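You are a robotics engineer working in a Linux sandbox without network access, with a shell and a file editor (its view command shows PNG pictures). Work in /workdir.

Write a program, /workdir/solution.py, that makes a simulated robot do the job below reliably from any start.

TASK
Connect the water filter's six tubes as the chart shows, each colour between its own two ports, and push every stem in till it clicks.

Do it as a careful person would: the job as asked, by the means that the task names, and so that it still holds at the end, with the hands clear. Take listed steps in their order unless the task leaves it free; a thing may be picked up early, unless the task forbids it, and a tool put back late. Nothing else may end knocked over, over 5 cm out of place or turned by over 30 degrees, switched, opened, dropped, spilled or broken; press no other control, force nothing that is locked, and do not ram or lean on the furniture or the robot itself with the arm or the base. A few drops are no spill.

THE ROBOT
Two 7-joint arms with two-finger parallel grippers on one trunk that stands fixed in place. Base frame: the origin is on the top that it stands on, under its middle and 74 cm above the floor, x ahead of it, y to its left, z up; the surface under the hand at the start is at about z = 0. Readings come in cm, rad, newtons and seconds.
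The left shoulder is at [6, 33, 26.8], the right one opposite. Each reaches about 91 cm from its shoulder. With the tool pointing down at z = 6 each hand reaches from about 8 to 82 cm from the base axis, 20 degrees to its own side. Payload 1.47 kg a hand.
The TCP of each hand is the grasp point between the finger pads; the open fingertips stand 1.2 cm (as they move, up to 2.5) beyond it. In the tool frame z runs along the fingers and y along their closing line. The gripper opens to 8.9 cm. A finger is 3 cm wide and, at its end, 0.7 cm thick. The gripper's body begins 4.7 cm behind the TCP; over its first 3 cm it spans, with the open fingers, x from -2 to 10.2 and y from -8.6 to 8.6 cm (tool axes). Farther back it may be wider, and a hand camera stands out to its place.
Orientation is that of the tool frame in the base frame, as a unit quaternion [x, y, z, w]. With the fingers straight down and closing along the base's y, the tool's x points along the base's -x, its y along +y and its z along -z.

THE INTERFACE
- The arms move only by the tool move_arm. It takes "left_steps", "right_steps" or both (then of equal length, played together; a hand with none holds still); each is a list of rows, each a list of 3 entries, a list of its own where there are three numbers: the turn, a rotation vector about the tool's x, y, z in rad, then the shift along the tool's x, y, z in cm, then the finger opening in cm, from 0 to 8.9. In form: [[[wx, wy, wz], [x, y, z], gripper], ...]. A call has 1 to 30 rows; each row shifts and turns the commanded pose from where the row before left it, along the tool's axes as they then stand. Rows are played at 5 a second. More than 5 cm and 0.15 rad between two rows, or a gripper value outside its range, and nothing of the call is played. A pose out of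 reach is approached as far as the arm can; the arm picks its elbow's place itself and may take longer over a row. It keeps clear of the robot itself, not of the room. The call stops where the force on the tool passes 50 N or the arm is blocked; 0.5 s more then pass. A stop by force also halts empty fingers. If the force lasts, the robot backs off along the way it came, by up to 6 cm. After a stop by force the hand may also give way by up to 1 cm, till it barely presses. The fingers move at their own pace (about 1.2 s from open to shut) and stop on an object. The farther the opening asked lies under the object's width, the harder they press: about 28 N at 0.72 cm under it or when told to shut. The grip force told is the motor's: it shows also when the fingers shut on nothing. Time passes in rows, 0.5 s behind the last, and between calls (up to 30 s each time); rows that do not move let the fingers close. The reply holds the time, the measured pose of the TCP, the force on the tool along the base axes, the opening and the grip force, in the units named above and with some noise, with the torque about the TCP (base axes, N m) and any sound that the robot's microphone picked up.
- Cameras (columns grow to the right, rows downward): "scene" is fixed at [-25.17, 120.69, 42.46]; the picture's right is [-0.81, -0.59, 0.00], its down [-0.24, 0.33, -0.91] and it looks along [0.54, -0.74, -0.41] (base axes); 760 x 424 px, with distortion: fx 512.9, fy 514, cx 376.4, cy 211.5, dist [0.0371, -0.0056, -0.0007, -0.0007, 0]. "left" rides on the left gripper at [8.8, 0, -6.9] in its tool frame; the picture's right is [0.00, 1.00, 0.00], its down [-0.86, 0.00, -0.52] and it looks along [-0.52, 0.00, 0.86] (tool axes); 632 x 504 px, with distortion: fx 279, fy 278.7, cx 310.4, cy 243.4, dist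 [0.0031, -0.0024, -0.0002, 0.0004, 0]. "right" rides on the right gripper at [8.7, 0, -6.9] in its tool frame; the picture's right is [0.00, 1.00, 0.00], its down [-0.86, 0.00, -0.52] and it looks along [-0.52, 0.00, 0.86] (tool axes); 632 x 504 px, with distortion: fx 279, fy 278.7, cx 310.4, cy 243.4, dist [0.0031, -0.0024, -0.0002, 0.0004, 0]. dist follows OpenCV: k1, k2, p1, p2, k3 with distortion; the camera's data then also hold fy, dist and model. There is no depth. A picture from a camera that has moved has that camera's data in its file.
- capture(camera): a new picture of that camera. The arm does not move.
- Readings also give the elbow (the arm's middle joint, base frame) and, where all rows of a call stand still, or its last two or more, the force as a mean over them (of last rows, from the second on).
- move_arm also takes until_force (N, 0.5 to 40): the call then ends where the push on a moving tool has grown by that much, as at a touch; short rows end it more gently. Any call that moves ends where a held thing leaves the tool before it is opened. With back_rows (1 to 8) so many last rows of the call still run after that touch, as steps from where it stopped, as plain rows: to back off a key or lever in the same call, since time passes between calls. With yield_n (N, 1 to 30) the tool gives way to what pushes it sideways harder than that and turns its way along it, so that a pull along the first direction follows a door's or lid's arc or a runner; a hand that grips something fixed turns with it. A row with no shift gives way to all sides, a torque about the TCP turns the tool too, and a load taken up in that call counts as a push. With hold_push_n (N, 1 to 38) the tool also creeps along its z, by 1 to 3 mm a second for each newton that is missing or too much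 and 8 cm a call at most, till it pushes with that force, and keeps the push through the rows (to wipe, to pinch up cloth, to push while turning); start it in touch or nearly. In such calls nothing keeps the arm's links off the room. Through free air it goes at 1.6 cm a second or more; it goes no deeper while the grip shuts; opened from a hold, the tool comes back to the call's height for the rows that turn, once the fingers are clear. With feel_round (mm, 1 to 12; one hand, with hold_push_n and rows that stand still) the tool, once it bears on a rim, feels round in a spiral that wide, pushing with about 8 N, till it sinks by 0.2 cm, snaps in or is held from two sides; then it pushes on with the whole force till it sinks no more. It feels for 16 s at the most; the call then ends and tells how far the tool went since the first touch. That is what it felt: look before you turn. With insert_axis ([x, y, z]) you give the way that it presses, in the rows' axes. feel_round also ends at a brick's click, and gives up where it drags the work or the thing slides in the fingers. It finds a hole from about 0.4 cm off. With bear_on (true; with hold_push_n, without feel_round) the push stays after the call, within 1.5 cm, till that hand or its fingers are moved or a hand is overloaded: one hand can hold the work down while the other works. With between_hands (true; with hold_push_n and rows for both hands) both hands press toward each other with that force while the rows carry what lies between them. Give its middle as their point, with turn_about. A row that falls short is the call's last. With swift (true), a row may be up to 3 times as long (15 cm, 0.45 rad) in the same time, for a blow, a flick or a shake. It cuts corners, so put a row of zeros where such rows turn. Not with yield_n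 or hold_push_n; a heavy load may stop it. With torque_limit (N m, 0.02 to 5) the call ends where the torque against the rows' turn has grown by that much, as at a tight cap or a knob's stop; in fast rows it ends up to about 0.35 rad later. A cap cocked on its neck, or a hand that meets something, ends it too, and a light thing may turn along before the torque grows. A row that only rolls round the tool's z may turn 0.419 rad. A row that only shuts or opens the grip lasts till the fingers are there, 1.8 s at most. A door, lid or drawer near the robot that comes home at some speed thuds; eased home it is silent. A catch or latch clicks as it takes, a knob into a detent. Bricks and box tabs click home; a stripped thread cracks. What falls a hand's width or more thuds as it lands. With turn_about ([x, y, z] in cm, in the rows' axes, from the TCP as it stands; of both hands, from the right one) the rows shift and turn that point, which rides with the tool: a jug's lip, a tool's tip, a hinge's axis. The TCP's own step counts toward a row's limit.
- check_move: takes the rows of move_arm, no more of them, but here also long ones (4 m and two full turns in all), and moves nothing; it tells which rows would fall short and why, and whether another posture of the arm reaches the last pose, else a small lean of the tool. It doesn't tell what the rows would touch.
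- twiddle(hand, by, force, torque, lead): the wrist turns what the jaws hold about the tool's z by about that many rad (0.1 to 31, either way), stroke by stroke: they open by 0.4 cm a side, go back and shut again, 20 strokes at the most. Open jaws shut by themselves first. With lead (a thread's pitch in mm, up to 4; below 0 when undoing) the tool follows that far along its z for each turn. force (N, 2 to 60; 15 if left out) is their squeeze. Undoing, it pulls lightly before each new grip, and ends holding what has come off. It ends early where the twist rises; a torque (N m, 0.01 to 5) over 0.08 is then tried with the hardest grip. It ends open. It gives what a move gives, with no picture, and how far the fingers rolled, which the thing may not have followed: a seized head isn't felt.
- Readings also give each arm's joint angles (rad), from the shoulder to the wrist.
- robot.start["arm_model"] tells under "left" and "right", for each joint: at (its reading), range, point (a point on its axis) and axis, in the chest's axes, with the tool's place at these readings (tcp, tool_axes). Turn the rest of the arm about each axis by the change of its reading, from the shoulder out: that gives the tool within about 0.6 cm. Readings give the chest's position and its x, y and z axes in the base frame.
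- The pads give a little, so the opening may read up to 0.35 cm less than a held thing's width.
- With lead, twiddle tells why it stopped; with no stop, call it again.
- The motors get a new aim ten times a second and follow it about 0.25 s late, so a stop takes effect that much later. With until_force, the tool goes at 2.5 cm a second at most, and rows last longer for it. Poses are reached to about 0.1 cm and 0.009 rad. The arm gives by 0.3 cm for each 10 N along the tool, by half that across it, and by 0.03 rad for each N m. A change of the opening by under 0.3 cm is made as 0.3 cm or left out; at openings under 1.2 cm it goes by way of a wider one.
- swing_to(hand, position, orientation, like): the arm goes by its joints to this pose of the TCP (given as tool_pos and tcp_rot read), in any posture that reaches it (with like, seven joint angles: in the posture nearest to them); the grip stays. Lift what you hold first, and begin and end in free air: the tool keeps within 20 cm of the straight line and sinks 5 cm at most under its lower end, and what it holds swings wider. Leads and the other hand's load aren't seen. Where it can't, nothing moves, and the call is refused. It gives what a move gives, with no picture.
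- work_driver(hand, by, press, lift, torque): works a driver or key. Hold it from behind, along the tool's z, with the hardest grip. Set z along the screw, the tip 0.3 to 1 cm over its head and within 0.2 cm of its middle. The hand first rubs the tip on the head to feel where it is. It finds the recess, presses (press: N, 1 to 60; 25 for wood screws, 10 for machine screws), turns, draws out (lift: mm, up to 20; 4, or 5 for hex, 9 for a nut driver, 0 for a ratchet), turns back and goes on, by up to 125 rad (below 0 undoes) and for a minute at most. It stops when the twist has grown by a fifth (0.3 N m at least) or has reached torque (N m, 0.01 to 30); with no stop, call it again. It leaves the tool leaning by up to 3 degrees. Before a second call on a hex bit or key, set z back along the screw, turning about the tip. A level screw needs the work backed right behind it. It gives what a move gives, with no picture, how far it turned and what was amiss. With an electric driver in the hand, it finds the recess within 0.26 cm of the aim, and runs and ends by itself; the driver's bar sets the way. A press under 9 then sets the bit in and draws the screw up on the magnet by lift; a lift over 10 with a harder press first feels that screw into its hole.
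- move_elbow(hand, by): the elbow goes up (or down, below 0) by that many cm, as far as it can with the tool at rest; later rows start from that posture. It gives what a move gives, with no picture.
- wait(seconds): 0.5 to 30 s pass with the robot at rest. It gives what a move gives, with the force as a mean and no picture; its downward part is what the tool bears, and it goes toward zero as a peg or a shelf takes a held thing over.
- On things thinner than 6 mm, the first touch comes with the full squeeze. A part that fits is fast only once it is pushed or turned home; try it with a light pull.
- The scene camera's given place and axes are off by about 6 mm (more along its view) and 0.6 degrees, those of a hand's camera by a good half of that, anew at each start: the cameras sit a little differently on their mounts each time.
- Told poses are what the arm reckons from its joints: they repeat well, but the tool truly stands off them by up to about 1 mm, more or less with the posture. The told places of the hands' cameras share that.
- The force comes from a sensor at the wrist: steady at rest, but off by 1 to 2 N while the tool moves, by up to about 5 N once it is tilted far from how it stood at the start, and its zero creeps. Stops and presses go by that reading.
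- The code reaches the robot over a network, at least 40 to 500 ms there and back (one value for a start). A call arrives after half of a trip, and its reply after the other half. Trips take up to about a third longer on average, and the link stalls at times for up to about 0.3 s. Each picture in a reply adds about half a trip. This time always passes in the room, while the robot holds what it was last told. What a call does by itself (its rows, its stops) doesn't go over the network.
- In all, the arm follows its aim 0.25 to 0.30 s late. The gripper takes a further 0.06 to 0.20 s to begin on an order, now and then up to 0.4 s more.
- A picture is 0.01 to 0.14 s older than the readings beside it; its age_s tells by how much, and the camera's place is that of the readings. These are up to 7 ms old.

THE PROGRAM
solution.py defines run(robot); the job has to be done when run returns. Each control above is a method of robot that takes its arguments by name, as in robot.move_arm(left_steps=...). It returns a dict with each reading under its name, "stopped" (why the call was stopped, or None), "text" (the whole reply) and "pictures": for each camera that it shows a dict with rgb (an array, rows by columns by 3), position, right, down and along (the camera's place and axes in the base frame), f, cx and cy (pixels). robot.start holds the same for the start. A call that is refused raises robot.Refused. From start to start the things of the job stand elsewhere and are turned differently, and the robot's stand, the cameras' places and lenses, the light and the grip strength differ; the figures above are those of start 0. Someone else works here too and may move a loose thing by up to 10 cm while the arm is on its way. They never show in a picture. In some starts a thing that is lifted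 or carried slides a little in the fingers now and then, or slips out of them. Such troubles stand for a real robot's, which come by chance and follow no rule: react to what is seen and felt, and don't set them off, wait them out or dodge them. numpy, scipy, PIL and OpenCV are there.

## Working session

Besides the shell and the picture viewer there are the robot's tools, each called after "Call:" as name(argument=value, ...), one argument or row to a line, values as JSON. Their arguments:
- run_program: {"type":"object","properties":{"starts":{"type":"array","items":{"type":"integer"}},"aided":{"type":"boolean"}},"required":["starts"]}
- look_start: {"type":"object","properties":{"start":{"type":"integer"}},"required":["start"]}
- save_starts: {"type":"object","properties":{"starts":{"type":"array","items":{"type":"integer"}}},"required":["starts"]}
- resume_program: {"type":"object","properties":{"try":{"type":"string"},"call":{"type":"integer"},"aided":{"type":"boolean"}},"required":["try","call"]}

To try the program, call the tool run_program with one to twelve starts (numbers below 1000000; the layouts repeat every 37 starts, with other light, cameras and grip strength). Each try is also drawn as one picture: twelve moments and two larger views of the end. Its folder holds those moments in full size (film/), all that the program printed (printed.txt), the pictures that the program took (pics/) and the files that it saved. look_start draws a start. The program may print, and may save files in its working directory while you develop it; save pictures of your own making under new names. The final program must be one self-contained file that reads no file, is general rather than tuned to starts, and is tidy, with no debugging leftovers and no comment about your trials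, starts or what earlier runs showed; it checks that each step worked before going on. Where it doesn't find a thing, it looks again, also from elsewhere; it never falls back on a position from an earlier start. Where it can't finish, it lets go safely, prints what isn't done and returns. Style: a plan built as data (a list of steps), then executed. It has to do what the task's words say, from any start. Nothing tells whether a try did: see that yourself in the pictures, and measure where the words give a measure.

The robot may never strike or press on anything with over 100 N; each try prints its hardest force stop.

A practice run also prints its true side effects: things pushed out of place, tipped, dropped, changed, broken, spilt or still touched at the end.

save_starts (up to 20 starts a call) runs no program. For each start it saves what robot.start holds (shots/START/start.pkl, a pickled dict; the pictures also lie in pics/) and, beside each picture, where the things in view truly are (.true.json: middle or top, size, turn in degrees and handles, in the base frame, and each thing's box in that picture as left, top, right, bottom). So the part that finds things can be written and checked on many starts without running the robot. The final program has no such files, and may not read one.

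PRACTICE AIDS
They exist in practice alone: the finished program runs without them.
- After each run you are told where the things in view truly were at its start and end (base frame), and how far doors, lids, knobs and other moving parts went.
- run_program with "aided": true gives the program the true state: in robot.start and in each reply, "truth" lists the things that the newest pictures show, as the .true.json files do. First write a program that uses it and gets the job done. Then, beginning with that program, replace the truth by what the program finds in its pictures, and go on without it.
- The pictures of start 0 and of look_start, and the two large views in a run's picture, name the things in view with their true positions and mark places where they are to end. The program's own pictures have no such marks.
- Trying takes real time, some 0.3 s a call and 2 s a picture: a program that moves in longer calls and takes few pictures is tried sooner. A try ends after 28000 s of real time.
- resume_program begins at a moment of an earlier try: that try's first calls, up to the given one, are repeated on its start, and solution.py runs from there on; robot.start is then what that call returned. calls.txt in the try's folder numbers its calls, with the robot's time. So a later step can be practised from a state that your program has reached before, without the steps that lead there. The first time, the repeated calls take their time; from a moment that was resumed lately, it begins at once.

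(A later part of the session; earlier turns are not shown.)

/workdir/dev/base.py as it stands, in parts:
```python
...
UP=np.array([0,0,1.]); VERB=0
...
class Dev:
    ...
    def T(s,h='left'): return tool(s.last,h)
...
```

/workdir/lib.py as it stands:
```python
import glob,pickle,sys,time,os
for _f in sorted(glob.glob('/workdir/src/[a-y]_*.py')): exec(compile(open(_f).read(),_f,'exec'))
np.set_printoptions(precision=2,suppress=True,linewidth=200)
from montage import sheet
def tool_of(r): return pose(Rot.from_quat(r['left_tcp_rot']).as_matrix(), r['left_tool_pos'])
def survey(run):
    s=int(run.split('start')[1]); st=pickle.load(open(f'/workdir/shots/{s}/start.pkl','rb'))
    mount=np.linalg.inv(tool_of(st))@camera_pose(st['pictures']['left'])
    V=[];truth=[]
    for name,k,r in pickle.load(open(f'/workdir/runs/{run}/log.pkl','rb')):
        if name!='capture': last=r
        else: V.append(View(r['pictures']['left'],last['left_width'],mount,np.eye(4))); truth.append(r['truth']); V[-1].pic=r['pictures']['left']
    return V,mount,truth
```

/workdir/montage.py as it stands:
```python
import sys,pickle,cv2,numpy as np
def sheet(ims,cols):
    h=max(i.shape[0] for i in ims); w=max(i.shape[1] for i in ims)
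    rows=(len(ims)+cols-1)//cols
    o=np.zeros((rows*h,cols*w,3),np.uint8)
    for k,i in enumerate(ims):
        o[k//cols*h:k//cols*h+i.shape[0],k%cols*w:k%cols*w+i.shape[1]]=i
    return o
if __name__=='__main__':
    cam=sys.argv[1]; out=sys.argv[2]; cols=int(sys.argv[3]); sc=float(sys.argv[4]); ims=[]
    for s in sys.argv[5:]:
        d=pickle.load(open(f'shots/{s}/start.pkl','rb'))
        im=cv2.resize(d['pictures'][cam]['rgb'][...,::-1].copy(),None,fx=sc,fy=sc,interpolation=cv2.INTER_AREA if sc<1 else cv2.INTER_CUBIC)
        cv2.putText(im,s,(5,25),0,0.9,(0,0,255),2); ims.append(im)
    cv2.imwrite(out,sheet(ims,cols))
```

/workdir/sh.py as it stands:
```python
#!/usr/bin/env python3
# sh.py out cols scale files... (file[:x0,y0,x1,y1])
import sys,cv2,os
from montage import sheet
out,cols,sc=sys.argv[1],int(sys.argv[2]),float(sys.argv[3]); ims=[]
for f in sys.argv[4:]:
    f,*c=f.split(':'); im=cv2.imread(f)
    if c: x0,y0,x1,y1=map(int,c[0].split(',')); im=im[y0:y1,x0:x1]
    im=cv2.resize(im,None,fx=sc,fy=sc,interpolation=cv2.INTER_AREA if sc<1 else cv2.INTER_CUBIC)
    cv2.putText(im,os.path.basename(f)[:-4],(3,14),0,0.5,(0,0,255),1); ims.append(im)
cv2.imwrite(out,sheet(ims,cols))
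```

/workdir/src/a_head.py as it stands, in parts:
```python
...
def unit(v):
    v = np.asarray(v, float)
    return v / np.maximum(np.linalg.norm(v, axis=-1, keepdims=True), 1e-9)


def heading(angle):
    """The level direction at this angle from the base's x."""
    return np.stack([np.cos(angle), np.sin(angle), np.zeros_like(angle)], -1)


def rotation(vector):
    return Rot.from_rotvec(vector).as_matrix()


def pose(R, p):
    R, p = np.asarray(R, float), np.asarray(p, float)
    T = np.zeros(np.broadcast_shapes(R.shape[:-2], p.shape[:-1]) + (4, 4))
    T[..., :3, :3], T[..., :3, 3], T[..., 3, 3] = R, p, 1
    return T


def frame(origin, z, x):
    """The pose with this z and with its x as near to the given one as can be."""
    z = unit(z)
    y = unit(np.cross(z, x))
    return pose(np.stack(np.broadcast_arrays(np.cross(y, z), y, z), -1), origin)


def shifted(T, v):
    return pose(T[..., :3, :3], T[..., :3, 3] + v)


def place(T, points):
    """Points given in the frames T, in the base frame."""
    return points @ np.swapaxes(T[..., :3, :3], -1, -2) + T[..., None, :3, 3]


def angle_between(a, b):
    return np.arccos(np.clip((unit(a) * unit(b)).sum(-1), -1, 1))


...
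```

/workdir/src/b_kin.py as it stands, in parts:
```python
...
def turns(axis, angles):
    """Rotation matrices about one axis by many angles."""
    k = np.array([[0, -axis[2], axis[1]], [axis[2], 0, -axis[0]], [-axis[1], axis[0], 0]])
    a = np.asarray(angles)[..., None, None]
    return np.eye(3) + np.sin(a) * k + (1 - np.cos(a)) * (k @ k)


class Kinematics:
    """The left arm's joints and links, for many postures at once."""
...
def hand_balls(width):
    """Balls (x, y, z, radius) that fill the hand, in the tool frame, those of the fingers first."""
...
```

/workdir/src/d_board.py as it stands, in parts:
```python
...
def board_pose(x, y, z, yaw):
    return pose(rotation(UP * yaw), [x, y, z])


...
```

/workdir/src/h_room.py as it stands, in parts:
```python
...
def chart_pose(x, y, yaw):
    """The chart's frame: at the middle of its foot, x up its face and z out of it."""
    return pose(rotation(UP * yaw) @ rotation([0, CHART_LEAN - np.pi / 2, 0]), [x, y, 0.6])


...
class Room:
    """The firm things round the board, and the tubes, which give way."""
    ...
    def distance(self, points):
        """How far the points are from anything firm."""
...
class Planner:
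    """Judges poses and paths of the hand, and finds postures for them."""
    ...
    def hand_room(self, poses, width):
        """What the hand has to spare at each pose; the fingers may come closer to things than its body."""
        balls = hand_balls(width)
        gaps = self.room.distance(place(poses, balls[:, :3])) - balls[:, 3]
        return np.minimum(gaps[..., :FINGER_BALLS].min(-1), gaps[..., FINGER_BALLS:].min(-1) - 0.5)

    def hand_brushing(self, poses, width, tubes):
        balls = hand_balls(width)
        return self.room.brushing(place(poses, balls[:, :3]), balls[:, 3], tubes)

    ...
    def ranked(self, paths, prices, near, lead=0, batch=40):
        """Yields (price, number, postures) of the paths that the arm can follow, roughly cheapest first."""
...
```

```bash
cd /workdir && cat dev/e6.py dev/e7.py dev/e8.py t6.py && ls runs runs/007_start0 && cat runs/007_start0/printed.txt | head -80 && cat shots/0/pics/*right*.true.json | head -c 1500
```

```text
def about(T,c,w): 
    R=rv(w); return pose(R@T[:3,:3],c+R@(T[:3,3]-c))
def run(robot):
    d=Dev(robot); K=Kinematics(robot.start); phi=np.radians(55); d.g['left']=0
    try:
        I=grasp_pose(PORT['sup']+[0.1,0,3.5],-UP,az(100),phi,tip=2.5,depth=0.5)
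        n=az(100); y=I[:3,1]
        for off,ang,mode in [(0*n,0*n,'plain'),(0.15*n,0*n,'plain'),(0.3*n,0*n,'feel'),(-0.3*y,0*n,'feel'),(0*n,y*np.radians(6),'feel'),(0*n,y*np.radians(-12),'feel'),(0*n,y*np.radians(18),'feel')]:
            J=shift(about(I,PORT['sup'],ang),off)
            d.go(shift(J,[0,0,0.8]),fix=0); d.go(J,fix=0); d.go(J,fix=0); r=d.cap('scene'); print('TEST',off,ang,mode,plugs(r,'black'))
            ax=J[:3,:3].T@-UP
            if mode=='plain':
                for k in range(5):
                    r=d.call('move_arm',left_steps=[[[0,0,0],(ax*0.25).tolist(),0]]*2+[[[0,0,0],[0,0,0],0]]*2,until_force=25); print('  ',r['left_tool_pos'],r['left_wrist_force'],r.get('heard'),r['stopped'] and r['stopped'][:70])
                    if r['stopped']: break
            else:
                r=d.call('move_arm',left_steps=[[[0,0,0],[0,0,0],0]]*5,hold_push_n=25,feel_round=4,insert_axis=ax.tolist()); brief(r)
            r=d.cap('scene'); print(plugs(r,'black'))
            for k in range(4):
                r=d.call('move_arm',left_steps=[[[0,0,0],(-ax*0.25).tolist(),0]]*2+[[[0,0,0],[0,0,0],0]]*2); print('   pull',r['left_tool_pos'],r['left_wrist_force'],r.get('heard'),r['stopped'])
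    finally:
        d.save()
def run(robot):
    d=Dev(robot); K=Kinematics(robot.start); phi=np.radians(55); d.g['left']=0
    try:
        I=grasp_pose(PORT['sup']+[0.1,0,3.3],-UP,az(100),phi,tip=2.5,depth=0.5)
        I[:2,3]=[33.8,70.6]
        n=az(100); y=I[:3,1]; ax=I[:3,:3].T@-UP
        Z=[[0,0,0],[0,0,0],0]
        for a,b in [(a,0) for a in (-.45,-.3,-.2,-.15,-.1,-.05,0,.05,.1,.15,.2,.3,.45)]+[(0,b) for b in (-.3,-.2,-.15,-.1,-.05,0.05,.1,.15,.2,.3)]:
            J=shift(I,a*n+b*y)
            d.go(J,fix=0); d.go(J,fix=0); r=d.call('wait',seconds=0.5); f0=np.array(r['left_mean force']); p0=d.T()[:3,3]
            r=d.call('move_arm',left_steps=[[[0,0,0],(ax*0.04).tolist(),0]]*25,until_force=2)
            st=bool(r['stopped']); r=d.call('wait',seconds=0.5); f=np.array(r['left_mean force'])-f0; p=d.T()[:3,3]
            print('%.2f %.2f | start %.2f %.2f end %.2f %.2f z %.2f | F n %.2f y %.2f z %.2f'%(a,b,(p0-I[:3,3])@n,(p0-I[:3,3])@y,(p-I[:3,3])@n,(p-I[:3,3])@y,p[2],f@n,f@y,f[2]),st,r.get('heard'),plugs(r,'black')[0][1:])
            d.call('move_arm',left_steps=[[[0,0,0],(-ax*(J[2,3]-p[2])).tolist(),0]])
    finally:
        d.save()
def run(robot):
    d=Dev(robot)
    def shot(eye,at,a):
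        T=look(eye,at,[np.cos(np.radians(a)),np.sin(np.radians(a)),0]); d.go(T,fix=0); d.call('wait',seconds=0.5); d.cap()
    try:
        T=d.T('right'); d.go(pose(T[:3,:3],[T[0,3]-4,T[1,3],45]),'right',fix=0); d.go(pose(T[:3,:3],[30,-30,45]),'right',fix=0)
        d.g['left']=0
        T=d.T(); d.go(pose(T[:3,:3],[*T[:2,3],38]),fix=0)
        shot([32,72,42],[32,76,0],90)
        shot([24,80,38],[36,80,0],0)
        for eye,at,a in [([25,48,45],[37,48,6],0),([24,58,28],[34,55,6],0),([24,38,28],[34,41,6],0),([32,50,28],[31,60,6],70),([32,62,28],[31,50,6],-70),([32,46,28],[31,36,6],-90),([38,48,32],[27,48,6],-150)]:
            shot(eye,at,a)
        shot([32,22,42],[32,16,0],-90)
        shot([24,14,38],[36,14,0],0)
    finally:
        d.save()
from lib import *
for name,k,r in pickle.load(open('runs/010_start1/log.pkl','rb')):
    if name!='capture': last=r
    else: 
        M=np.linalg.inv(tool_of(last))@camera_pose(r['pictures']['left']); print(M[:3,3],end=' ')
st=pickle.load(open('shots/0/start.pkl','rb')); K=Kinematics(st); R=Room(board_pose(31.1,48,0,0),chart_pose(45.1,44.8,0)); P=Planner(K,R)
print(); print(P.arm_room(np.array([[-1.885,-0.651,0.337,3.086,1.159,1.145,0.747],[-1.023, 0.515, -0.101, 1.71, 0.394, 1.45, 0.468]])), place(R.chart,np.array([[30.4,-21,0],[10,0,5]])))
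runs:
003_start0
004_start0
005_start0
006_start0
007_start0
008_start0
009_start0
010_start1
010_start20
010_start3
010_start31

runs/007_start0:
calls.txt
film
film.png
log.pkl
pics
printed.txt
solution.py
go right [30.  8. 35.] err 0.10 0.004 [0.712, -0.012, 0.33, 1.703, 0.0, 1.45, -2.101] F [-0.1, 0.3, 0.3] w 8.87
go right [30.  12.6 31.8] err 0.09 0.007 [0.684, -0.178, 0.11, 2.588, 2.274, 1.154, -2.583] F [0.3, -0.7, -2.1] w 8.87
swing [-0.86  0.32 -0.04  1.69 -0.81  1.67  2.2 ] [-0.822, 0.318, -0.079, 1.689, -0.799, 1.667, 2.19] None 9.2 [ 0.07  0.03 -0.02]
go left [20.3 80.   4.4] err 0.11 0.007 [-0.85, 0.686, -0.089, 1.805, -0.813, 1.299, 2.522] F [0.0, 0.2, 0.2] w 2.4
go left [20.3 80.   2.9] err 0.10 0.005 [-0.848, 0.721, -0.094, 1.799, -0.815, 1.276, 2.539] F [-0.1, 0.2, 0.0] w 2.4
go left [20.3 80.   2.9] err 0.05 0.007 [-0.846, 0.721, -0.094, 1.801, -0.819, 1.278, 2.532] F [-0.2, 0.4, -0.2] w 1.39
    clock: 13.9 | left_tool_pos: [20.35, 79.95, 2.86] | left_wrist_force: [-0.2, 0.4, -0.2] | left_moment: [-0.03, 0.02, 0.04] | left_width: 1.39 | left_grip_force: 27.7
go left [20.3 80.  32.9] err 0.16 0.009 [-0.791, 0.288, -0.113, 1.595, -0.798, 1.751, 2.096] F [-0.2, 0.1, -0.4] w 1.39
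[('black', [18.3, 80.6, 30.9], 78.0, 90), ('black', [38.1, 76.3, 12.1], 77.0, 27)]
swing [-1.07  0.41 -0.09  1.15  0.41  2.08  0.69] [-1.087, 0.408, -0.073, 1.155, 0.4, 2.07, 0.691] None 19.7 [-0.01  0.02  0.03]
[('black', [34.1, 68.7, 34.0], 10.0, 1), ('black', [35.8, 47.2, 34.3], 0.0, 49)]
[('black', [34.1, 68.7, 34.0], 10.0, 1), ('black', [36.1, 47.0, 35.0], 2.0, 52)]
[('black', [34.1, 68.7, 34.0], 10.0, 1), ('black', [36.2, 47.0, 35.1], 2.0, 52)]
go left [33.7 70.6 11. ] err 0.12 0.003 [-1.023, 0.515, -0.101, 1.71, 0.394, 1.45, 0.468] F [0.0, 0.5, -0.3] w 1.39
[('black', [34.0, 68.5, 8.9], 10.0, 0), ('black', [37.8, 46.5, 12.3], 9.0, 59)]
    clock: 32.2 | left_tool_pos: [33.8, 70.6, 8.45] | left_wrist_force: [0.5, 0.2, 0.8] | left_mean force: [0.66, 0.27, 9.26] | left_moment: [-0.15, -0.01, 0.01] | left_width: 1.39 | left_grip_force: 28.1 | the left tool went since the first touch: [-0.02, 0.15, -1.04] | heard: snap | stopped in row 5 (left hand): it sank and bears again, or is held from two sides; the commanded pose is now the measured one
[('black', [34.2, 68.5, 6.8], 10.0, 0), ('black', [38.2, 47.0, 8.3], 10.0, 53)]
{"time_s": 0.0, "things": [{"name": "red tube", "centre": [19.7, 83.1, 0.4], "corners": [[9.2, 84.9, 0.7], [30.3, 81.3, 0.7], [30.3, 81.3, 0.7], [9.2, 84.9, 0.7]], "top_z": 0.7}, {"name": "red stem plug", "centre": [7.2, 85.2, 0.7], "size": [1.4, 1.4, 4.4], "yaw": 80.0, "tilt": 90, "foot_top_z": [0.0, 1.4]}, {"name": "red stem plug", "centre": [32.3, 81.0, 0.7], "size": [1.4, 1.4, 4.4], "yaw": 80.0, "tilt": 90, "foot_top_z": [0.0, 1.4]}, {"name": "yellow tube", "centre": [31.5, 7.1, 0.5], "corners": [[22.8, 7.0, 0.7], [22.8, 7.0, 0.7], [40.2, 7.1, 0.7], [40.2, 7.1, 0.7]], "top_z": 0.7, "box": [351, -22, 365, 95]}, {"name": "yellow stem plug", "centre":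 [20.8, 7.0, 0.7], "size": [1.4, 1.4, 4.4], "yaw": 90.0, "tilt": 90, "foot_top_z": [0.0, 1.4]}, {"name": "yellow stem plug", "centre": [42.2, 7.1, 0.7], "size": [1.4, 1.4, 4.4], "yaw": 90.0, "tilt": 90, "foot_top_z": [0.0, 1.4], "box": [347, 95, 359, 134]}, {"name": "green tube", "centre": [30.4, 84.6, 0.5], "corners": [[21.8, 84.2, 0.7], [21.8, 84.2, 0.7], [39.1, 85.1, 0.7], [39.1, 85.1, 0.7]], "top_z": 0.7}, {"name": "green stem plug", "centre": [19.8, 84.1, 0.7], "size": [1.4, 1.4, 4.4], "yaw": 93.0, "tilt": 90, "foot_top_z": [0.0, 1.4]}, {"name": "green stem plug", "centre": [41.1, 85.2, 0.7], "size": [1.4, 1.4, 4.4], "yaw": 93.0, "tilt": 90, "foot_top_z": [0.0, 1.4]}, {"name": "blue tube", "centre": [39.8, 19.1, 0.4], "corners": [[27.1, 18.6, 0.7], [27.1, 18.6, 0.7], [52.4, 19.5, 0.7], [52.4, 19.5, 0.7]], "top_z": 0.7, "box
```

View /workdir/start0/pics/000_scene.png

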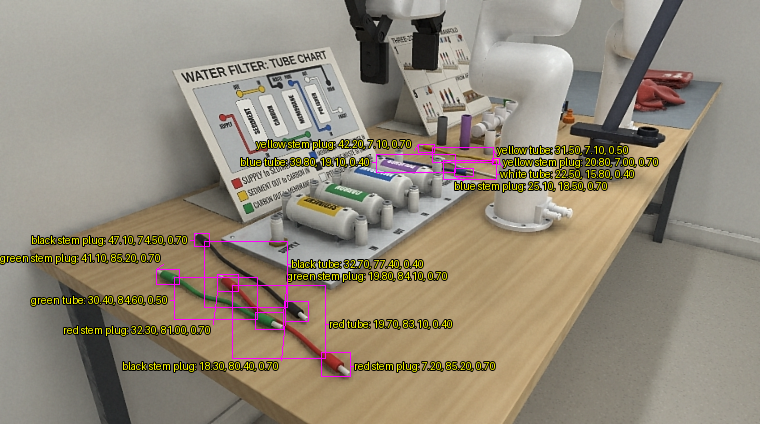

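```bash
cd /workdir && ls runs/010_start3/pics && python3 sh.py v/a.png 3 0.9 $(ls runs/010_start3/pics/*left.png | sed -n '2p;3p;4p;11p;12p;5p')
```

```text
000_left.json
000_left.png
000_right.json
000_right.png
000_scene.json
000_scene.png
007_left.json
007_left.png
011_left.json
011_left.png
014_left.json
014_left.png
018_left.json
018_left.png
021_left.json
021_left.png
025_left.json
025_left.png
029_left.json
029_left.png
032_left.json
032_left.png
036_left.json
036_left.png
039_left.json
039_left.png
043_left.json
043_left.png
```

View /workdir/v/a.png

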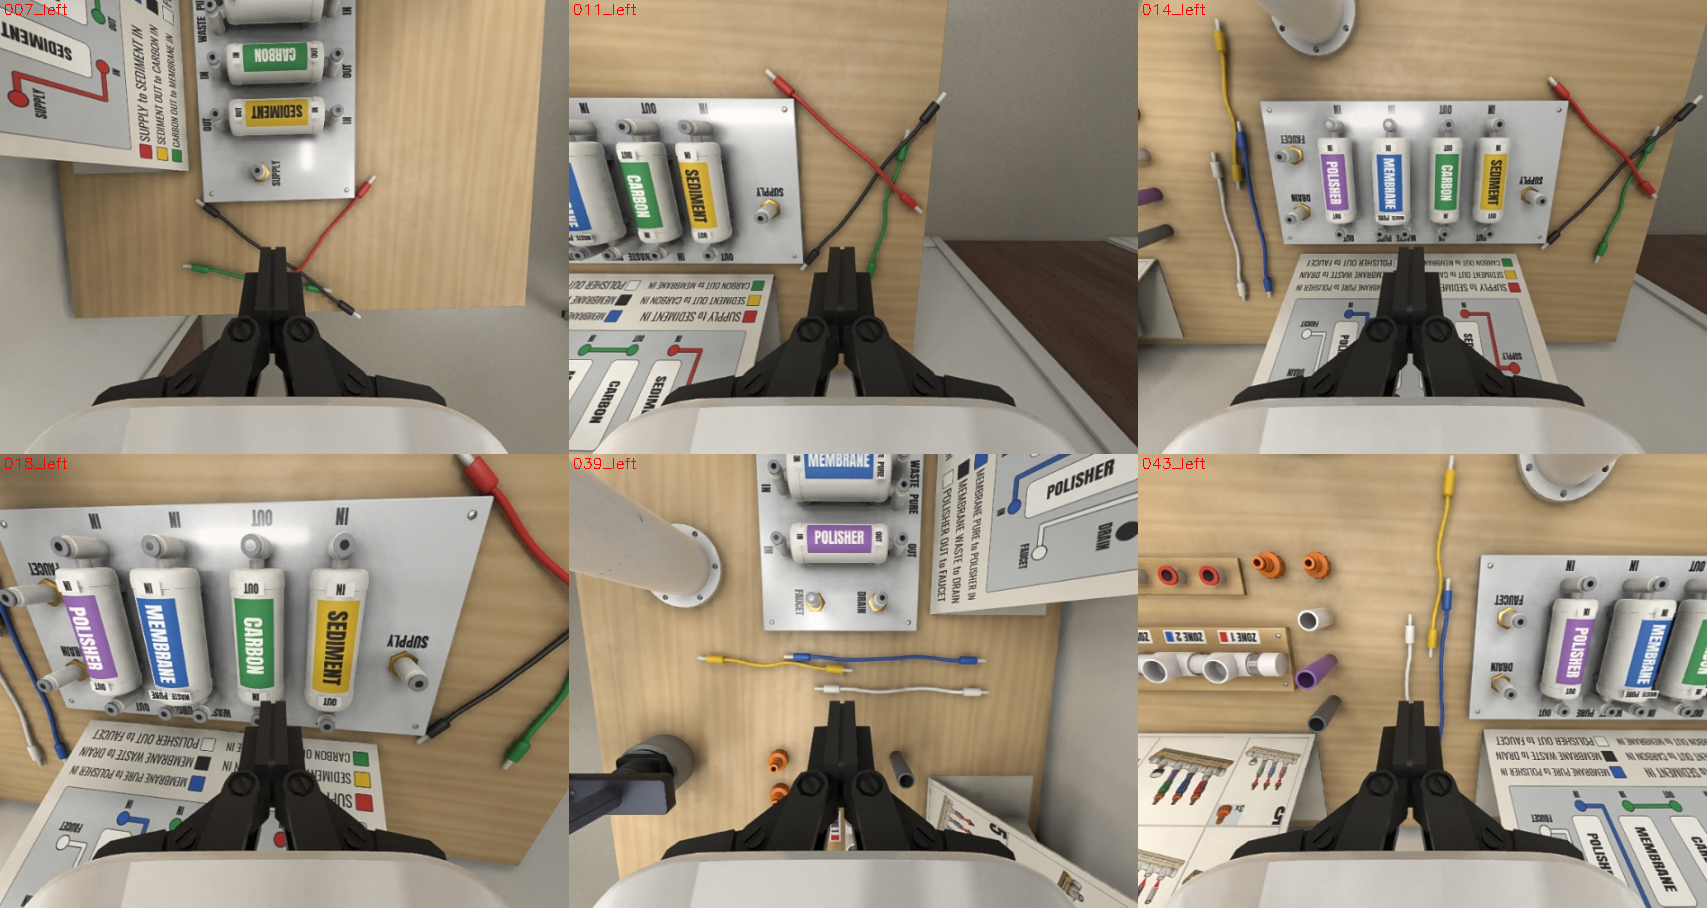

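```bash
cd /workdir && cat > src/j_grasp.py <<'EOF'
# ---------------------------------------------------------------- choosing grasps and ways

SHUT, AJAR = 1.4, 2.6  # the fingers' gap on a plug, and to pass over one
HOVER = 1.5            # the tip's height over a port before it is aimed


def hold_pose(lean, depth, jut):
    """A plug's pose in the tool frame, with its x toward the hand.

    The plug leans from the fingers' line toward the camera, its axis lies depth inside their
    outermost corner, and its sleeve juts out past their foremost one.
    """
    along = np.array([np.sin(lean), 0, np.cos(lean)])
    side = np.sign(lean) * np.array([np.cos(lean), 0, -np.sin(lean)])
    corners = np.array([[-FINGER_HALF, 0, FINGERTIP], [FINGER_HALF, 0, FINGERTIP]])
    tip = along * ((corners @ along).max() + jut + STEM) + side * ((corners @ side).min() + depth)
    return frame(tip, along, side)


# Holds with their prices: for a plug that lies on the table, and for one in the air.
LOW_HOLDS = [(hold_pose(np.radians(lean), 0.57, jut), price + extra)
             for lean, price in ((35, 0), (28, 0.5), (45, 0.5)) for jut, extra in ((-0.3, 0), (0.15, 0.6))]
AIR_HOLDS = [(hold_pose(np.radians(lean), depth, jut), price + 1.5 * (jut - 0.2))
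             for lean, depth, price in ((32, 1.7, 0), (45, 1.6, 0), (60, 1.5, 0.3), (-50, 1.6, 0.3), (-62, 1.5, 0), (-75, 1.5, 0))
             for jut in (0.2, 0.7)]


def about_axis(plug, angles):
    """The plug's frame, turned about its own axis by each of the angles."""
    return plug @ pose(turns(UP, angles), np.zeros(3))


def over_port(port, sides, height):
    """Poses of a plug that points down at a port, with the hand on these sides of it."""
    return frame(port + UP * height, -UP, heading(sides))


def backed_off(plugs, distance):
    """The plugs' frames, moved toward the side on which the hand is."""
    return shifted(plugs, distance * plugs[..., :3, 0])


def rear(plugs):
    return plugs[..., :3, 3] - PLUG * plugs[..., :3, 2]


def swung(v, a, b):
    """The vectors v, turned the shortest way that takes direction a to direction b."""
    middle = unit(a + b)
    v = v - 2 * a * (v * a).sum(-1, keepdims=True)
    return v - 2 * middle * (v * middle).sum(-1, keepdims=True)


def bend_over(starts, goals, outlet, length, lifts, long_way, steps=12):
    """Paths for the free plug of a tube that leaves the outlet upward, and the twist that each ends with."""
    t = np.linspace(0, 1, steps + 1)
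    spin = Rot.from_matrix(goals[:, :3, :3] @ starts[:, :3, :3].transpose(0, 2, 1)).as_rotvec()
    spin = spin - 2 * np.pi * unit(spin) * long_way[:, None]
    R = rotation((spin[:, None] * t[:, None]).reshape(-1, 3)).reshape(len(starts), -1, 3, 3) @ starts[:, None, :3, :3]
    first, last = rear(starts) - outlet, rear(goals) - outlet

    def blend(a, b):
        return a[:, None] * (1 - t) + b[:, None] * t

    chord = length * np.sinc(angle_between(R[..., 2], UP) / (2 * np.pi))
    chord += blend(np.linalg.norm(first, axis=1) - chord[:, 0], np.linalg.norm(last, axis=1) - chord[:, -1])
    chord = np.minimum(chord, np.maximum(chord[:, :1], length - 1.5))
    polar = blend(angle_between(first, UP), angle_between(last, UP))
    bump = np.sin(np.pi * t) ** 0.6
    polar = np.maximum(polar - lifts[:, None] * bump / chord, 0.4 * polar)
    early = first + 6 * R[:, steps // 3, :, 2]
    begin, end = np.arctan2(early[:, 1], early[:, 0]), np.arctan2(last[:, 1], last[:, 0])
    way = heading(blend(begin, begin + (end - begin + np.pi) % (2 * np.pi) - np.pi))
    ends = chord[..., None] * (np.sin(polar)[..., None] * way + np.cos(polar)[..., None] * UP)
    ends += (first - ends[:, 0])[:, None] * (1 - t)[:, None] ** 2
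    at_outlet = swung(swung(R[..., 0], R[..., 2], unit(ends)), unit(ends), UP)
    twist = np.unwrap(np.arctan2(at_outlet[..., 1], at_outlet[..., 0]))
    return pose(R, outlet + ends + PLUG * R[..., 2]), twist[:, -1] - twist[:, 0]


def tightness(spare, wanted):
    """A price for having less room than wanted."""
    return np.where(spare < 0.03, np.inf, 4 * np.maximum(1 - spare / wanted, 0) ** 2)


class Chooser:
    """Picks how to take a plug and bring it to its port."""

    def __init__(self, planner):
        self.planner, self.room = planner, planner.room

    def grasp_prices(self, plugs, hold, colour):
        """Prices for taking the plug from the x side of each of these frames."""
        tools = np.stack([backed_off(plugs, d) for d in (0, 1.5, 4)], 1) @ np.linalg.inv(hold)
        spare = self.planner.hand_room(tools, AJAR).min(1)
        balls = hand_balls(AJAR)
        middles, others = place(tools, balls[:, :3]), self.room.others(colour)
        fingers = self.room.brushing(middles[..., :FINGER_BALLS, :], balls[:FINGER_BALLS, 3], others)
        body = self.room.brushing(middles[..., FINGER_BALLS:, :], balls[FINGER_BALLS:, 3], self.room.tubes.values())
        return tightness(spare, 0.1) + 8 * fingers.max(1) ** 2 + 1.5 * body.max(1)

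    def seat_prices(self, port, sides, hold, colour, toward):
        """Prices for pushing the plug home with the hand on these sides, its tube bending toward a direction."""
        plugs = np.stack([over_port(self.room.ports[port], sides, h) for h in (-STEM, HOVER)], 1)
        tools = np.concatenate([plugs, backed_off(plugs[:, :1], 2.5)], 1) @ np.linalg.inv(hold)
        spare = np.minimum(self.planner.hand_room(tools[:, :2], SHUT).min(1), self.planner.hand_room(tools, AJAR).min(1))
        brushing = self.planner.hand_brushing(tools, AJAR, self.room.others(colour)).max(1)
        facing = heading(sides) @ unit(toward)
        return tightness(spare, 0.4) + 1.2 * brushing + 0.5 * (1 + facing) + 6 * np.maximum(facing, 0) ** 2

    def first_ends(self, colour, plugs, port, other_port, near):
        """Yields ways to pick a loose tube up and plug it in: price, hold, plug frame, its postures, the way down."""
        sides = np.radians(np.arange(0, 360, 15))
        toward = self.room.ports[other_port] - self.room.ports[port]
        found = []
        for hold, price in LOW_HOLDS:
            tilted = over_port(self.room.ports[port], sides, 0) @ pose(rotation([0, np.radians(40), 0]), np.zeros(3))
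            down = np.stack([shifted(tilted, UP * 27)] + [over_port(self.room.ports[port], sides, h) for h in (20, 9, HOVER, -STEM)], 1)
            down = down @ np.linalg.inv(hold)
            seat = self.seat_prices(port, sides, hold, colour, toward)
            seat = seat + tightness(self.planner.hand_room(down[:, :3], SHUT).min(1), 2)
            best = next(self.planner.ranked(down, seat, near, lead=4, batch=8), None)
            if best is None:
                continue
            frames = np.concatenate([about_axis(frame(p[:3, 3], p[:3, 2], UP), np.radians([0, -15, 15, -30, 30])) for p in plugs])
            prices = self.grasp_prices(frames, hold, colour) + 3 * (1 - frames[:, 2, 0])
            paths = np.stack([backed_off(frames, 6), frames, shifted(frames, UP * 12)], 1) @ np.linalg.inv(hold)
            for cost, k, postures in self.planner.ranked(paths, prices, near, lead=1):
                found.append((price + cost + best[0], hold, frames[k], postures, down[best[1]], best[2]))
        return sorted(found, key=lambda way: way[0])

    def second_ends(self, colour, plug, port, first_port, near, holds=AIR_HOLDS, frames=None):
        """Yields ways to take the free plug and bend it over to its port: price, hold, path of the plug, postures."""
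        angles = np.radians(np.arange(0, 360, 15))
        frames = about_axis(plug, angles) if frames is None else frames
        outlet, goals = self.room.outlet(first_port), over_port(self.room.ports[port], angles, HOVER)
        toward = self.room.ports[first_port] - self.room.ports[port]
        options = []
        for number, (hold, price) in enumerate(holds):
            taking = self.reachable(frames @ np.linalg.inv(hold), self.grasp_prices(frames, hold, colour), near)
            seating = self.reachable(goals @ np.linalg.inv(hold), self.seat_prices(port, angles, hold, colour, toward), near)
            options += [(price + a + b + 0.04 * lift, number, i, j, lift, long_way)
                        for i, a in taking for j, b in seating for lift in (1.5, 6, 12) for long_way in (0, 1)]
        if not options:
            return
        options = np.array(sorted(options)[:6000])
        prices, (numbers, i, j) = options[:, 0], options[:, 1:4].T.astype(int)
        paths, twist = bend_over(frames[i], goals[j], outlet, LENGTHS[colour], options[:, 4], options[:, 5])
        sweep = len(paths[0]) * Rot.from_matrix(paths[:, 1, :3, :3] @ paths[:, 0, :3, :3].transpose(0, 2, 1)).magnitude()
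        prices = prices + 0.3 * twist ** 2 + 0.3 * sweep + np.where((np.abs(twist) > 3.7) | (sweep > 4.3), np.inf, 0)
        some = np.argsort(prices)[:900]
        paths, prices, numbers, twist = paths[some], prices[some], numbers[some], twist[some]
        paths = np.concatenate([backed_off(paths[:, :1], 6), paths, shifted(paths[:, -1:], -UP * (HOVER + STEM))], 1)
        tools = paths @ np.linalg.inv([hold for hold, _ in holds])[numbers, None]
        between, others = tools[:, 2:-2], self.room.others(colour)
        body = paths[:, 2:-2, None, :3, 3] - paths[:, 2:-2, None, :3, 2] * np.array([0.3, 2.3, 4])[:, None]
        prices = prices + tightness(self.planner.hand_room(between, SHUT).min(1), 1.5)
        prices += tightness(self.room.distance(body).min((1, 2)) - 0.4, 1.0)
        prices += 0.6 * self.planner.hand_brushing(between, SHUT, others).max(1)
        prices += 4 * self.room.brushing(body, 0.7, others).max(1)
        for price, k, postures in self.planner.ranked(tools, prices, near, lead=len(tools[0]) - 1):
            yield price, holds[numbers[k]][0], paths[k], postures, twist[k]

    def reachable(self, tools, prices, near):
        """Numbers and prices of the tool poses that the arm can take up."""
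        some = np.flatnonzero(prices < min(prices.min() + 8, 30))
        if len(some) == 0:
            return []
        strain = self.planner.postures(tools[some, None], near)[1]
        return [(k, prices[k] + 0.3 * s) for k, s in zip(some, strain) if np.isfinite(s)]
EOF
cat > t7.py <<'EOF'
from lib import *
st=pickle.load(open('shots/0/start.pkl','rb')); K=Kinematics(st); R=Room(board_pose(31.2,48,0,0),chart_pose(45.1,44.8,0)); P=Planner(K,R); C=Chooser(P)
near=np.array(st['left_joint angles'])
def az(v): return int(round(np.degrees(np.arctan2(v[1],v[0]))))
def lean(h): return int(round(np.degrees(np.arctan2(h[0,2],h[2,2]))))
for col,a,b in [('yellow','carbon in','sediment out'),('yellow','sediment out','carbon in'),('green','membrane in','carbon out'),('green','carbon out','membrane in')]:
    R.filled={a}; o=R.outlet(a); L=LENGTHS[col]
    R.tubes={col:np.linspace(o,o+UP*(L+PLUG),40)}
    plug=frame(o+UP*(L+PLUG),UP,[1,0,0]); t=time.time()
    print(col,a,b)
    for n,(price,hold,path,q,tw) in zip(range(5),C.second_ends(col,plug,b,a,near)):
        print('  %.1f lean %d from %d to %d twist %d'%(price,lean(hold),az(path[1][:3,0]),az(path[-1][:3,0]),np.degrees(tw)),q[1],q[-1])
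    print('  t',time.time()-t)
EOF
python3 t7.py
```

```text
yellow carbon in sediment out
  2.2 lean -62 from -90 to 90 twist 0 [ 0.43  0.37 -0.23  2.5  -1.48  2.02 -0.32] [ 1.35 -1.39 -1.85  1.45 -0.37  1.78 -1.98]
  2.2 lean -75 from -90 to 105 twist -14 [ 0.19  0.15  0.04  2.55 -1.49  1.91 -0.45] [ 1.21 -1.42 -1.94  1.57 -0.14  1.62 -1.97]
  2.2 lean -62 from -90 to 105 twist -14 [ 0.22  0.37 -0.01  2.5  -1.52  2.09 -0.31] [ 1.16 -1.29 -1.9   1.71 -0.24  1.49 -1.93]
  2.3 lean -75 from -90 to 90 twist 0 [ 0.44  0.16 -0.22  2.55 -1.47  1.87 -0.46] [ 1.43 -1.53 -1.87  1.26 -0.27  1.94 -1.98]
  2.3 lean -75 from -75 to 105 twist -30 [ 0.4   0.32 -0.22  2.31 -1.28  1.96 -0.53] [ 1.21 -1.42 -1.94  1.57 -0.14  1.62 -1.97]
  t 3.651317596435547
yellow sediment out carbon in
  2.2 lean -62 from 105 to -90 twist -14 [-1.13  0.94 -0.05  1.47  1.24  2.54  0.78] [-1.78 -0.62  1.77  2.63 -0.92  0.61  2.42]
  2.2 lean -62 from 105 to -75 twist -29 [-1.26  0.94  0.13  1.48  1.17  2.45  0.83] [-1.92 -0.72  1.91  2.46 -0.52  0.8   2.24]
  2.3 lean -62 from 120 to -75 twist -44 [-1.22  0.78 -0.02  1.74  1.29  2.38  0.67] [-1.92 -0.72  1.91  2.46 -0.52  0.8   2.24]
  2.3 lean -62 from 120 to -90 twist -29 [-1.06  0.8  -0.22  1.74  1.36  2.48  0.64] [-1.78 -0.62  1.77  2.63 -0.92  0.61  2.42]
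  2.4 lean -62 from 105 to -90 twist -14 [-1.15  0.94 -0.01  1.47  1.23  2.53  0.79] [-1.78 -0.62  1.77  2.63 -0.92  0.61  2.42]
  t 3.5519425868988037
green membrane in carbon out
  2.3 lean -62 from -60 to 75 twist -15 [ 0.17  0.36  0.24  2.52 -0.75  2.32 -0.14] [ 0.96 -1.1  -1.89  2.02 -0.38  1.79 -2.27]
  2.3 lean -75 from -60 to 90 twist -30 [-0.01  0.16  0.45  2.54 -0.75  2.23 -0.26] [ 0.87 -1.22 -1.98  1.98 -0.25  1.79 -2.18]
  2.3 lean -62 from -60 to 60 twist 0 [ 0.32  0.35  0.09  2.53 -0.75  2.29 -0.18] [ 1.11 -1.14 -1.88  1.96 -0.48  1.92 -2.34]
  2.3 lean -75 from -45 to 90 twist -45 [ 0.1   0.25  0.18  2.39 -0.66  2.28 -0.27] [ 0.87 -1.22 -1.98  1.98 -0.25  1.79 -2.18]
  2.4 lean -62 from -60 to 90 twist -30 [-0.01  0.38  0.41  2.51 -0.75  2.37 -0.09] [ 0.79 -1.04 -1.9   2.13 -0.29  1.64 -2.23]
  t 3.934499979019165
green carbon out membrane in
  t 3.880060911178589
```

```bash
cd /workdir && cat runs/009_start0/printed.txt | cut -c1-150; cat runs/008_start0/printed.txt | cut -c1-170 | head -24
```

```text
-0.45 0.00 | start -0.44 0.02 end -0.40 0.04 z 10.45 | F n 0.04 y 0.15 z 0.51 True None ([34.2, 68.3, 8.4], 10.0, 1)
-0.30 0.00 | start -0.33 -0.01 end -0.26 0.00 z 10.32 | F n 0.30 y -0.02 z 0.13 True None ([34.2, 68.4, 8.3], 9.0, 1)
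-0.20 0.00 | start -0.24 -0.01 end -0.22 0.03 z 10.03 | F n -0.17 y 0.23 z 0.56 True None ([34.2, 68.5, 8.0], 10.0, 1)
-0.15 0.00 | start -0.16 0.01 end -0.25 0.03 z 10.05 | F n -0.29 y 0.32 z -1.37 True None ([34.2, 68.5, 8.0], 10.0, 1)
-0.10 0.00 | start -0.08 -0.03 end -0.12 -0.01 z 10.36 | F n -0.49 y 0.41 z 0.52 True None ([34.1, 68.6, 8.3], 10.0, 1)
-0.05 0.00 | start -0.12 -0.01 end -0.19 0.01 z 10.26 | F n -0.51 y 0.13 z -0.27 True None ([34.2, 68.5, 8.2], 10.0, 1)
0.00 0.00 | start -0.00 0.06 end -0.00 0.07 z 10.46 | F n -0.07 y -0.02 z 0.45 True None ([34.2, 68.7, 8.4], 10.0, 1)
0.05 0.00 | start 0.00 0.05 end 0.05 0.09 z 10.41 | F n -0.06 y 0.15 z 0.66 True None ([34.2, 68.7, 8.4], 9.0, 1)
0.10 0.00 | start 0.09 0.03 end 0.10 0.01 z 10.49 | F n -0.01 y 0.11 z 0.60 True None ([34.1, 68.8, 8.4], 10.0, 2)
0.15 0.00 | start 0.11 0.04 end 0.12 0.03 z 10.46 | F n -0.28 y -0.09 z 0.41 True None ([34.1, 68.8, 8.4], 9.0, 2)
0.20 0.00 | start 0.20 -0.02 end 0.19 -0.03 z 10.43 | F n -0.12 y -0.12 z 0.68 True None ([34.1, 68.9, 8.4], 10.0, 2)
0.30 0.00 | start 0.24 0.00 end 0.22 -0.00 z 10.48 | F n -0.12 y 0.04 z 0.54 True None ([34.1, 69.0, 8.4], 9.0, 2)
0.45 0.00 | start 0.51 0.03 end 0.44 0.06 z 10.45 | F n -0.03 y -0.01 z 0.47 True None ([34.1, 69.1, 8.4], 10.0, 2)
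0.00 -0.30 | start -0.00 -0.33 end 0.02 -0.29 z 10.44 | F n -0.12 y 0.08 z 0.58 True None ([33.8, 68.7, 8.4], 10.0, 2)
0.00 -0.20 | start 0.00 -0.29 end 0.00 -0.29 z 10.45 | F n -0.06 y -0.01 z 0.32 True None ([33.8, 68.6, 8.4], 10.0, 2)
0.00 -0.15 | start 0.06 -0.22 end 0.05 -0.17 z 10.46 | F n -0.05 y 0.06 z 0.54 True None ([33.9, 68.7, 8.4], 10.0, 2)
0.00 -0.10 | start 0.01 -0.03 end 0.02 -0.02 z 10.43 | F n 0.06 y 0.06 z 0.54 True None ([34.1, 68.7, 8.4], 9.0, 2)
0.00 -0.05 | start 0.04 -0.02 end -0.02 0.01 z 10.40 | F n -0.25 y -0.08 z 0.73 True None ([34.1, 68.7, 8.4], 10.0, 2)
0.00 0.05 | start -0.01 0.03 end -0.03 0.04 z 10.44 | F n -0.16 y 0.00 z 0.56 True None ([34.1, 68.7, 8.4], 9.0, 2)
0.00 0.10 | start 0.03 0.11 end 0.03 0.11 z 10.44 | F n -0.01 y 0.06 z 0.48 True None ([34.2, 68.8, 8.4], 10.0, 3)
0.00 0.15 | start -0.01 0.22 end -0.04 0.25 z 10.45 | F n -0.06 y -0.14 z 0.49 True None ([34.4, 68.7, 8.4], 10.0, 3)
0.00 0.20 | start -0.02 0.25 end 0.03 0.23 z 10.42 | F n -0.16 y -0.03 z 0.57 True None ([34.3, 68.8, 8.4], 9.0, 2)
0.00 0.30 | start -0.12 0.25 end -0.11 0.29 z 10.42 | F n -0.05 y 0.10 z 0.76 True None ([34.4, 68.6, 8.4], 9.0, 3)
TEST [-0.  0.  0.] [-0.  0.  0.] plain [('black', [34.1, 68.6, 8.9], 10.0, 1), ('black', [37.9, 46.9, 10.6], 9.0, 54)]
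   [33.84, 70.58, 10.55] [-0.2, 0.6, -0.5] None None
   [33.87, 70.64, 10.45] [-2.1, -2.6, 9.1] None None
   [33.9, 70.68, 10.43] [-3.0, -4.2, 19.2] None None
   [33.88, 70.97, 10.28] [-4.1, -1.8, 24.8] None None
   [33.86, 71.13, 9.94] [-4.0, 0.4, 26.1] None None
[('black', [34.2, 69.1, 8.4], 10.0, 9), ('black', [40.0, 49.0, 11.7], 18.0, 56)]
   pull [33.86, 71.1, 9.94] [-2.4, 2.6, 16.3] None None
   pull [33.84, 70.96, 9.95] [-0.4, 3.3, 6.5] None None
   pull [33.83, 70.59, 10.01] [0.0, 0.4, -0.6] None None
   pull [33.81, 70.6, 10.49] [-0.2, 0.5, -0.5] None None
TEST [-0.02604723  0.14772116  0.        ] [-0.  0.  0.] plain [('black', [34.2, 68.8, 9.5], 10.0, 4), ('black', [44.3, 49.8, 11.9], 37.0, 55)]
   [33.86, 70.84, 10.53] [-0.1, 0.6, -0.4] None None
   [33.85, 70.84, 10.0] [-0.1, 0.5, -0.6] None None
   [33.87, 70.75, 9.71] [-1.2, -2.3, 4.4] None None
   [33.87, 70.75, 9.36] [-1.7, -1.7, 6.6] None None
   [33.86, 70.71, 8.98] [-3.1, -5.1, 10.4] None None
[('black', [34.2, 68.6, 7.5], 10.0, 4), ('black', [46.2, 50.8, 10.3], 46.0, 56)]
   pull [33.86, 70.7, 8.99] [-0.7, -2.2, -0.4] None None
   pull [33.85, 70.73, 9.57] [-1.1, -2.6, -1.4] None None
   pull [33.87, 70.84, 10.02] [-0.1, 0.5, -0.5] None None
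   pull [33.87, 70.85, 10.5] [0.0, 0.5, -0.6] None None
TEST [-0.05209445  0.29544233  0.        ] [-0.  0.  0.] feel [('black', [34.2, 68.9, 9.4], 10.0, 4), ('black', [47.7, 52.3, 12.0], 55.0, 55)]
    clock: 75.9 | left_tool_pos: [33.05, 71.28, 8.11] | left_wrist_force: [-0.3, 0.4, 0.8] | left_mean force: [0.01, -0.43, 7.18] | left_moment: [-0.06, 0.02, -0.03] | le
```

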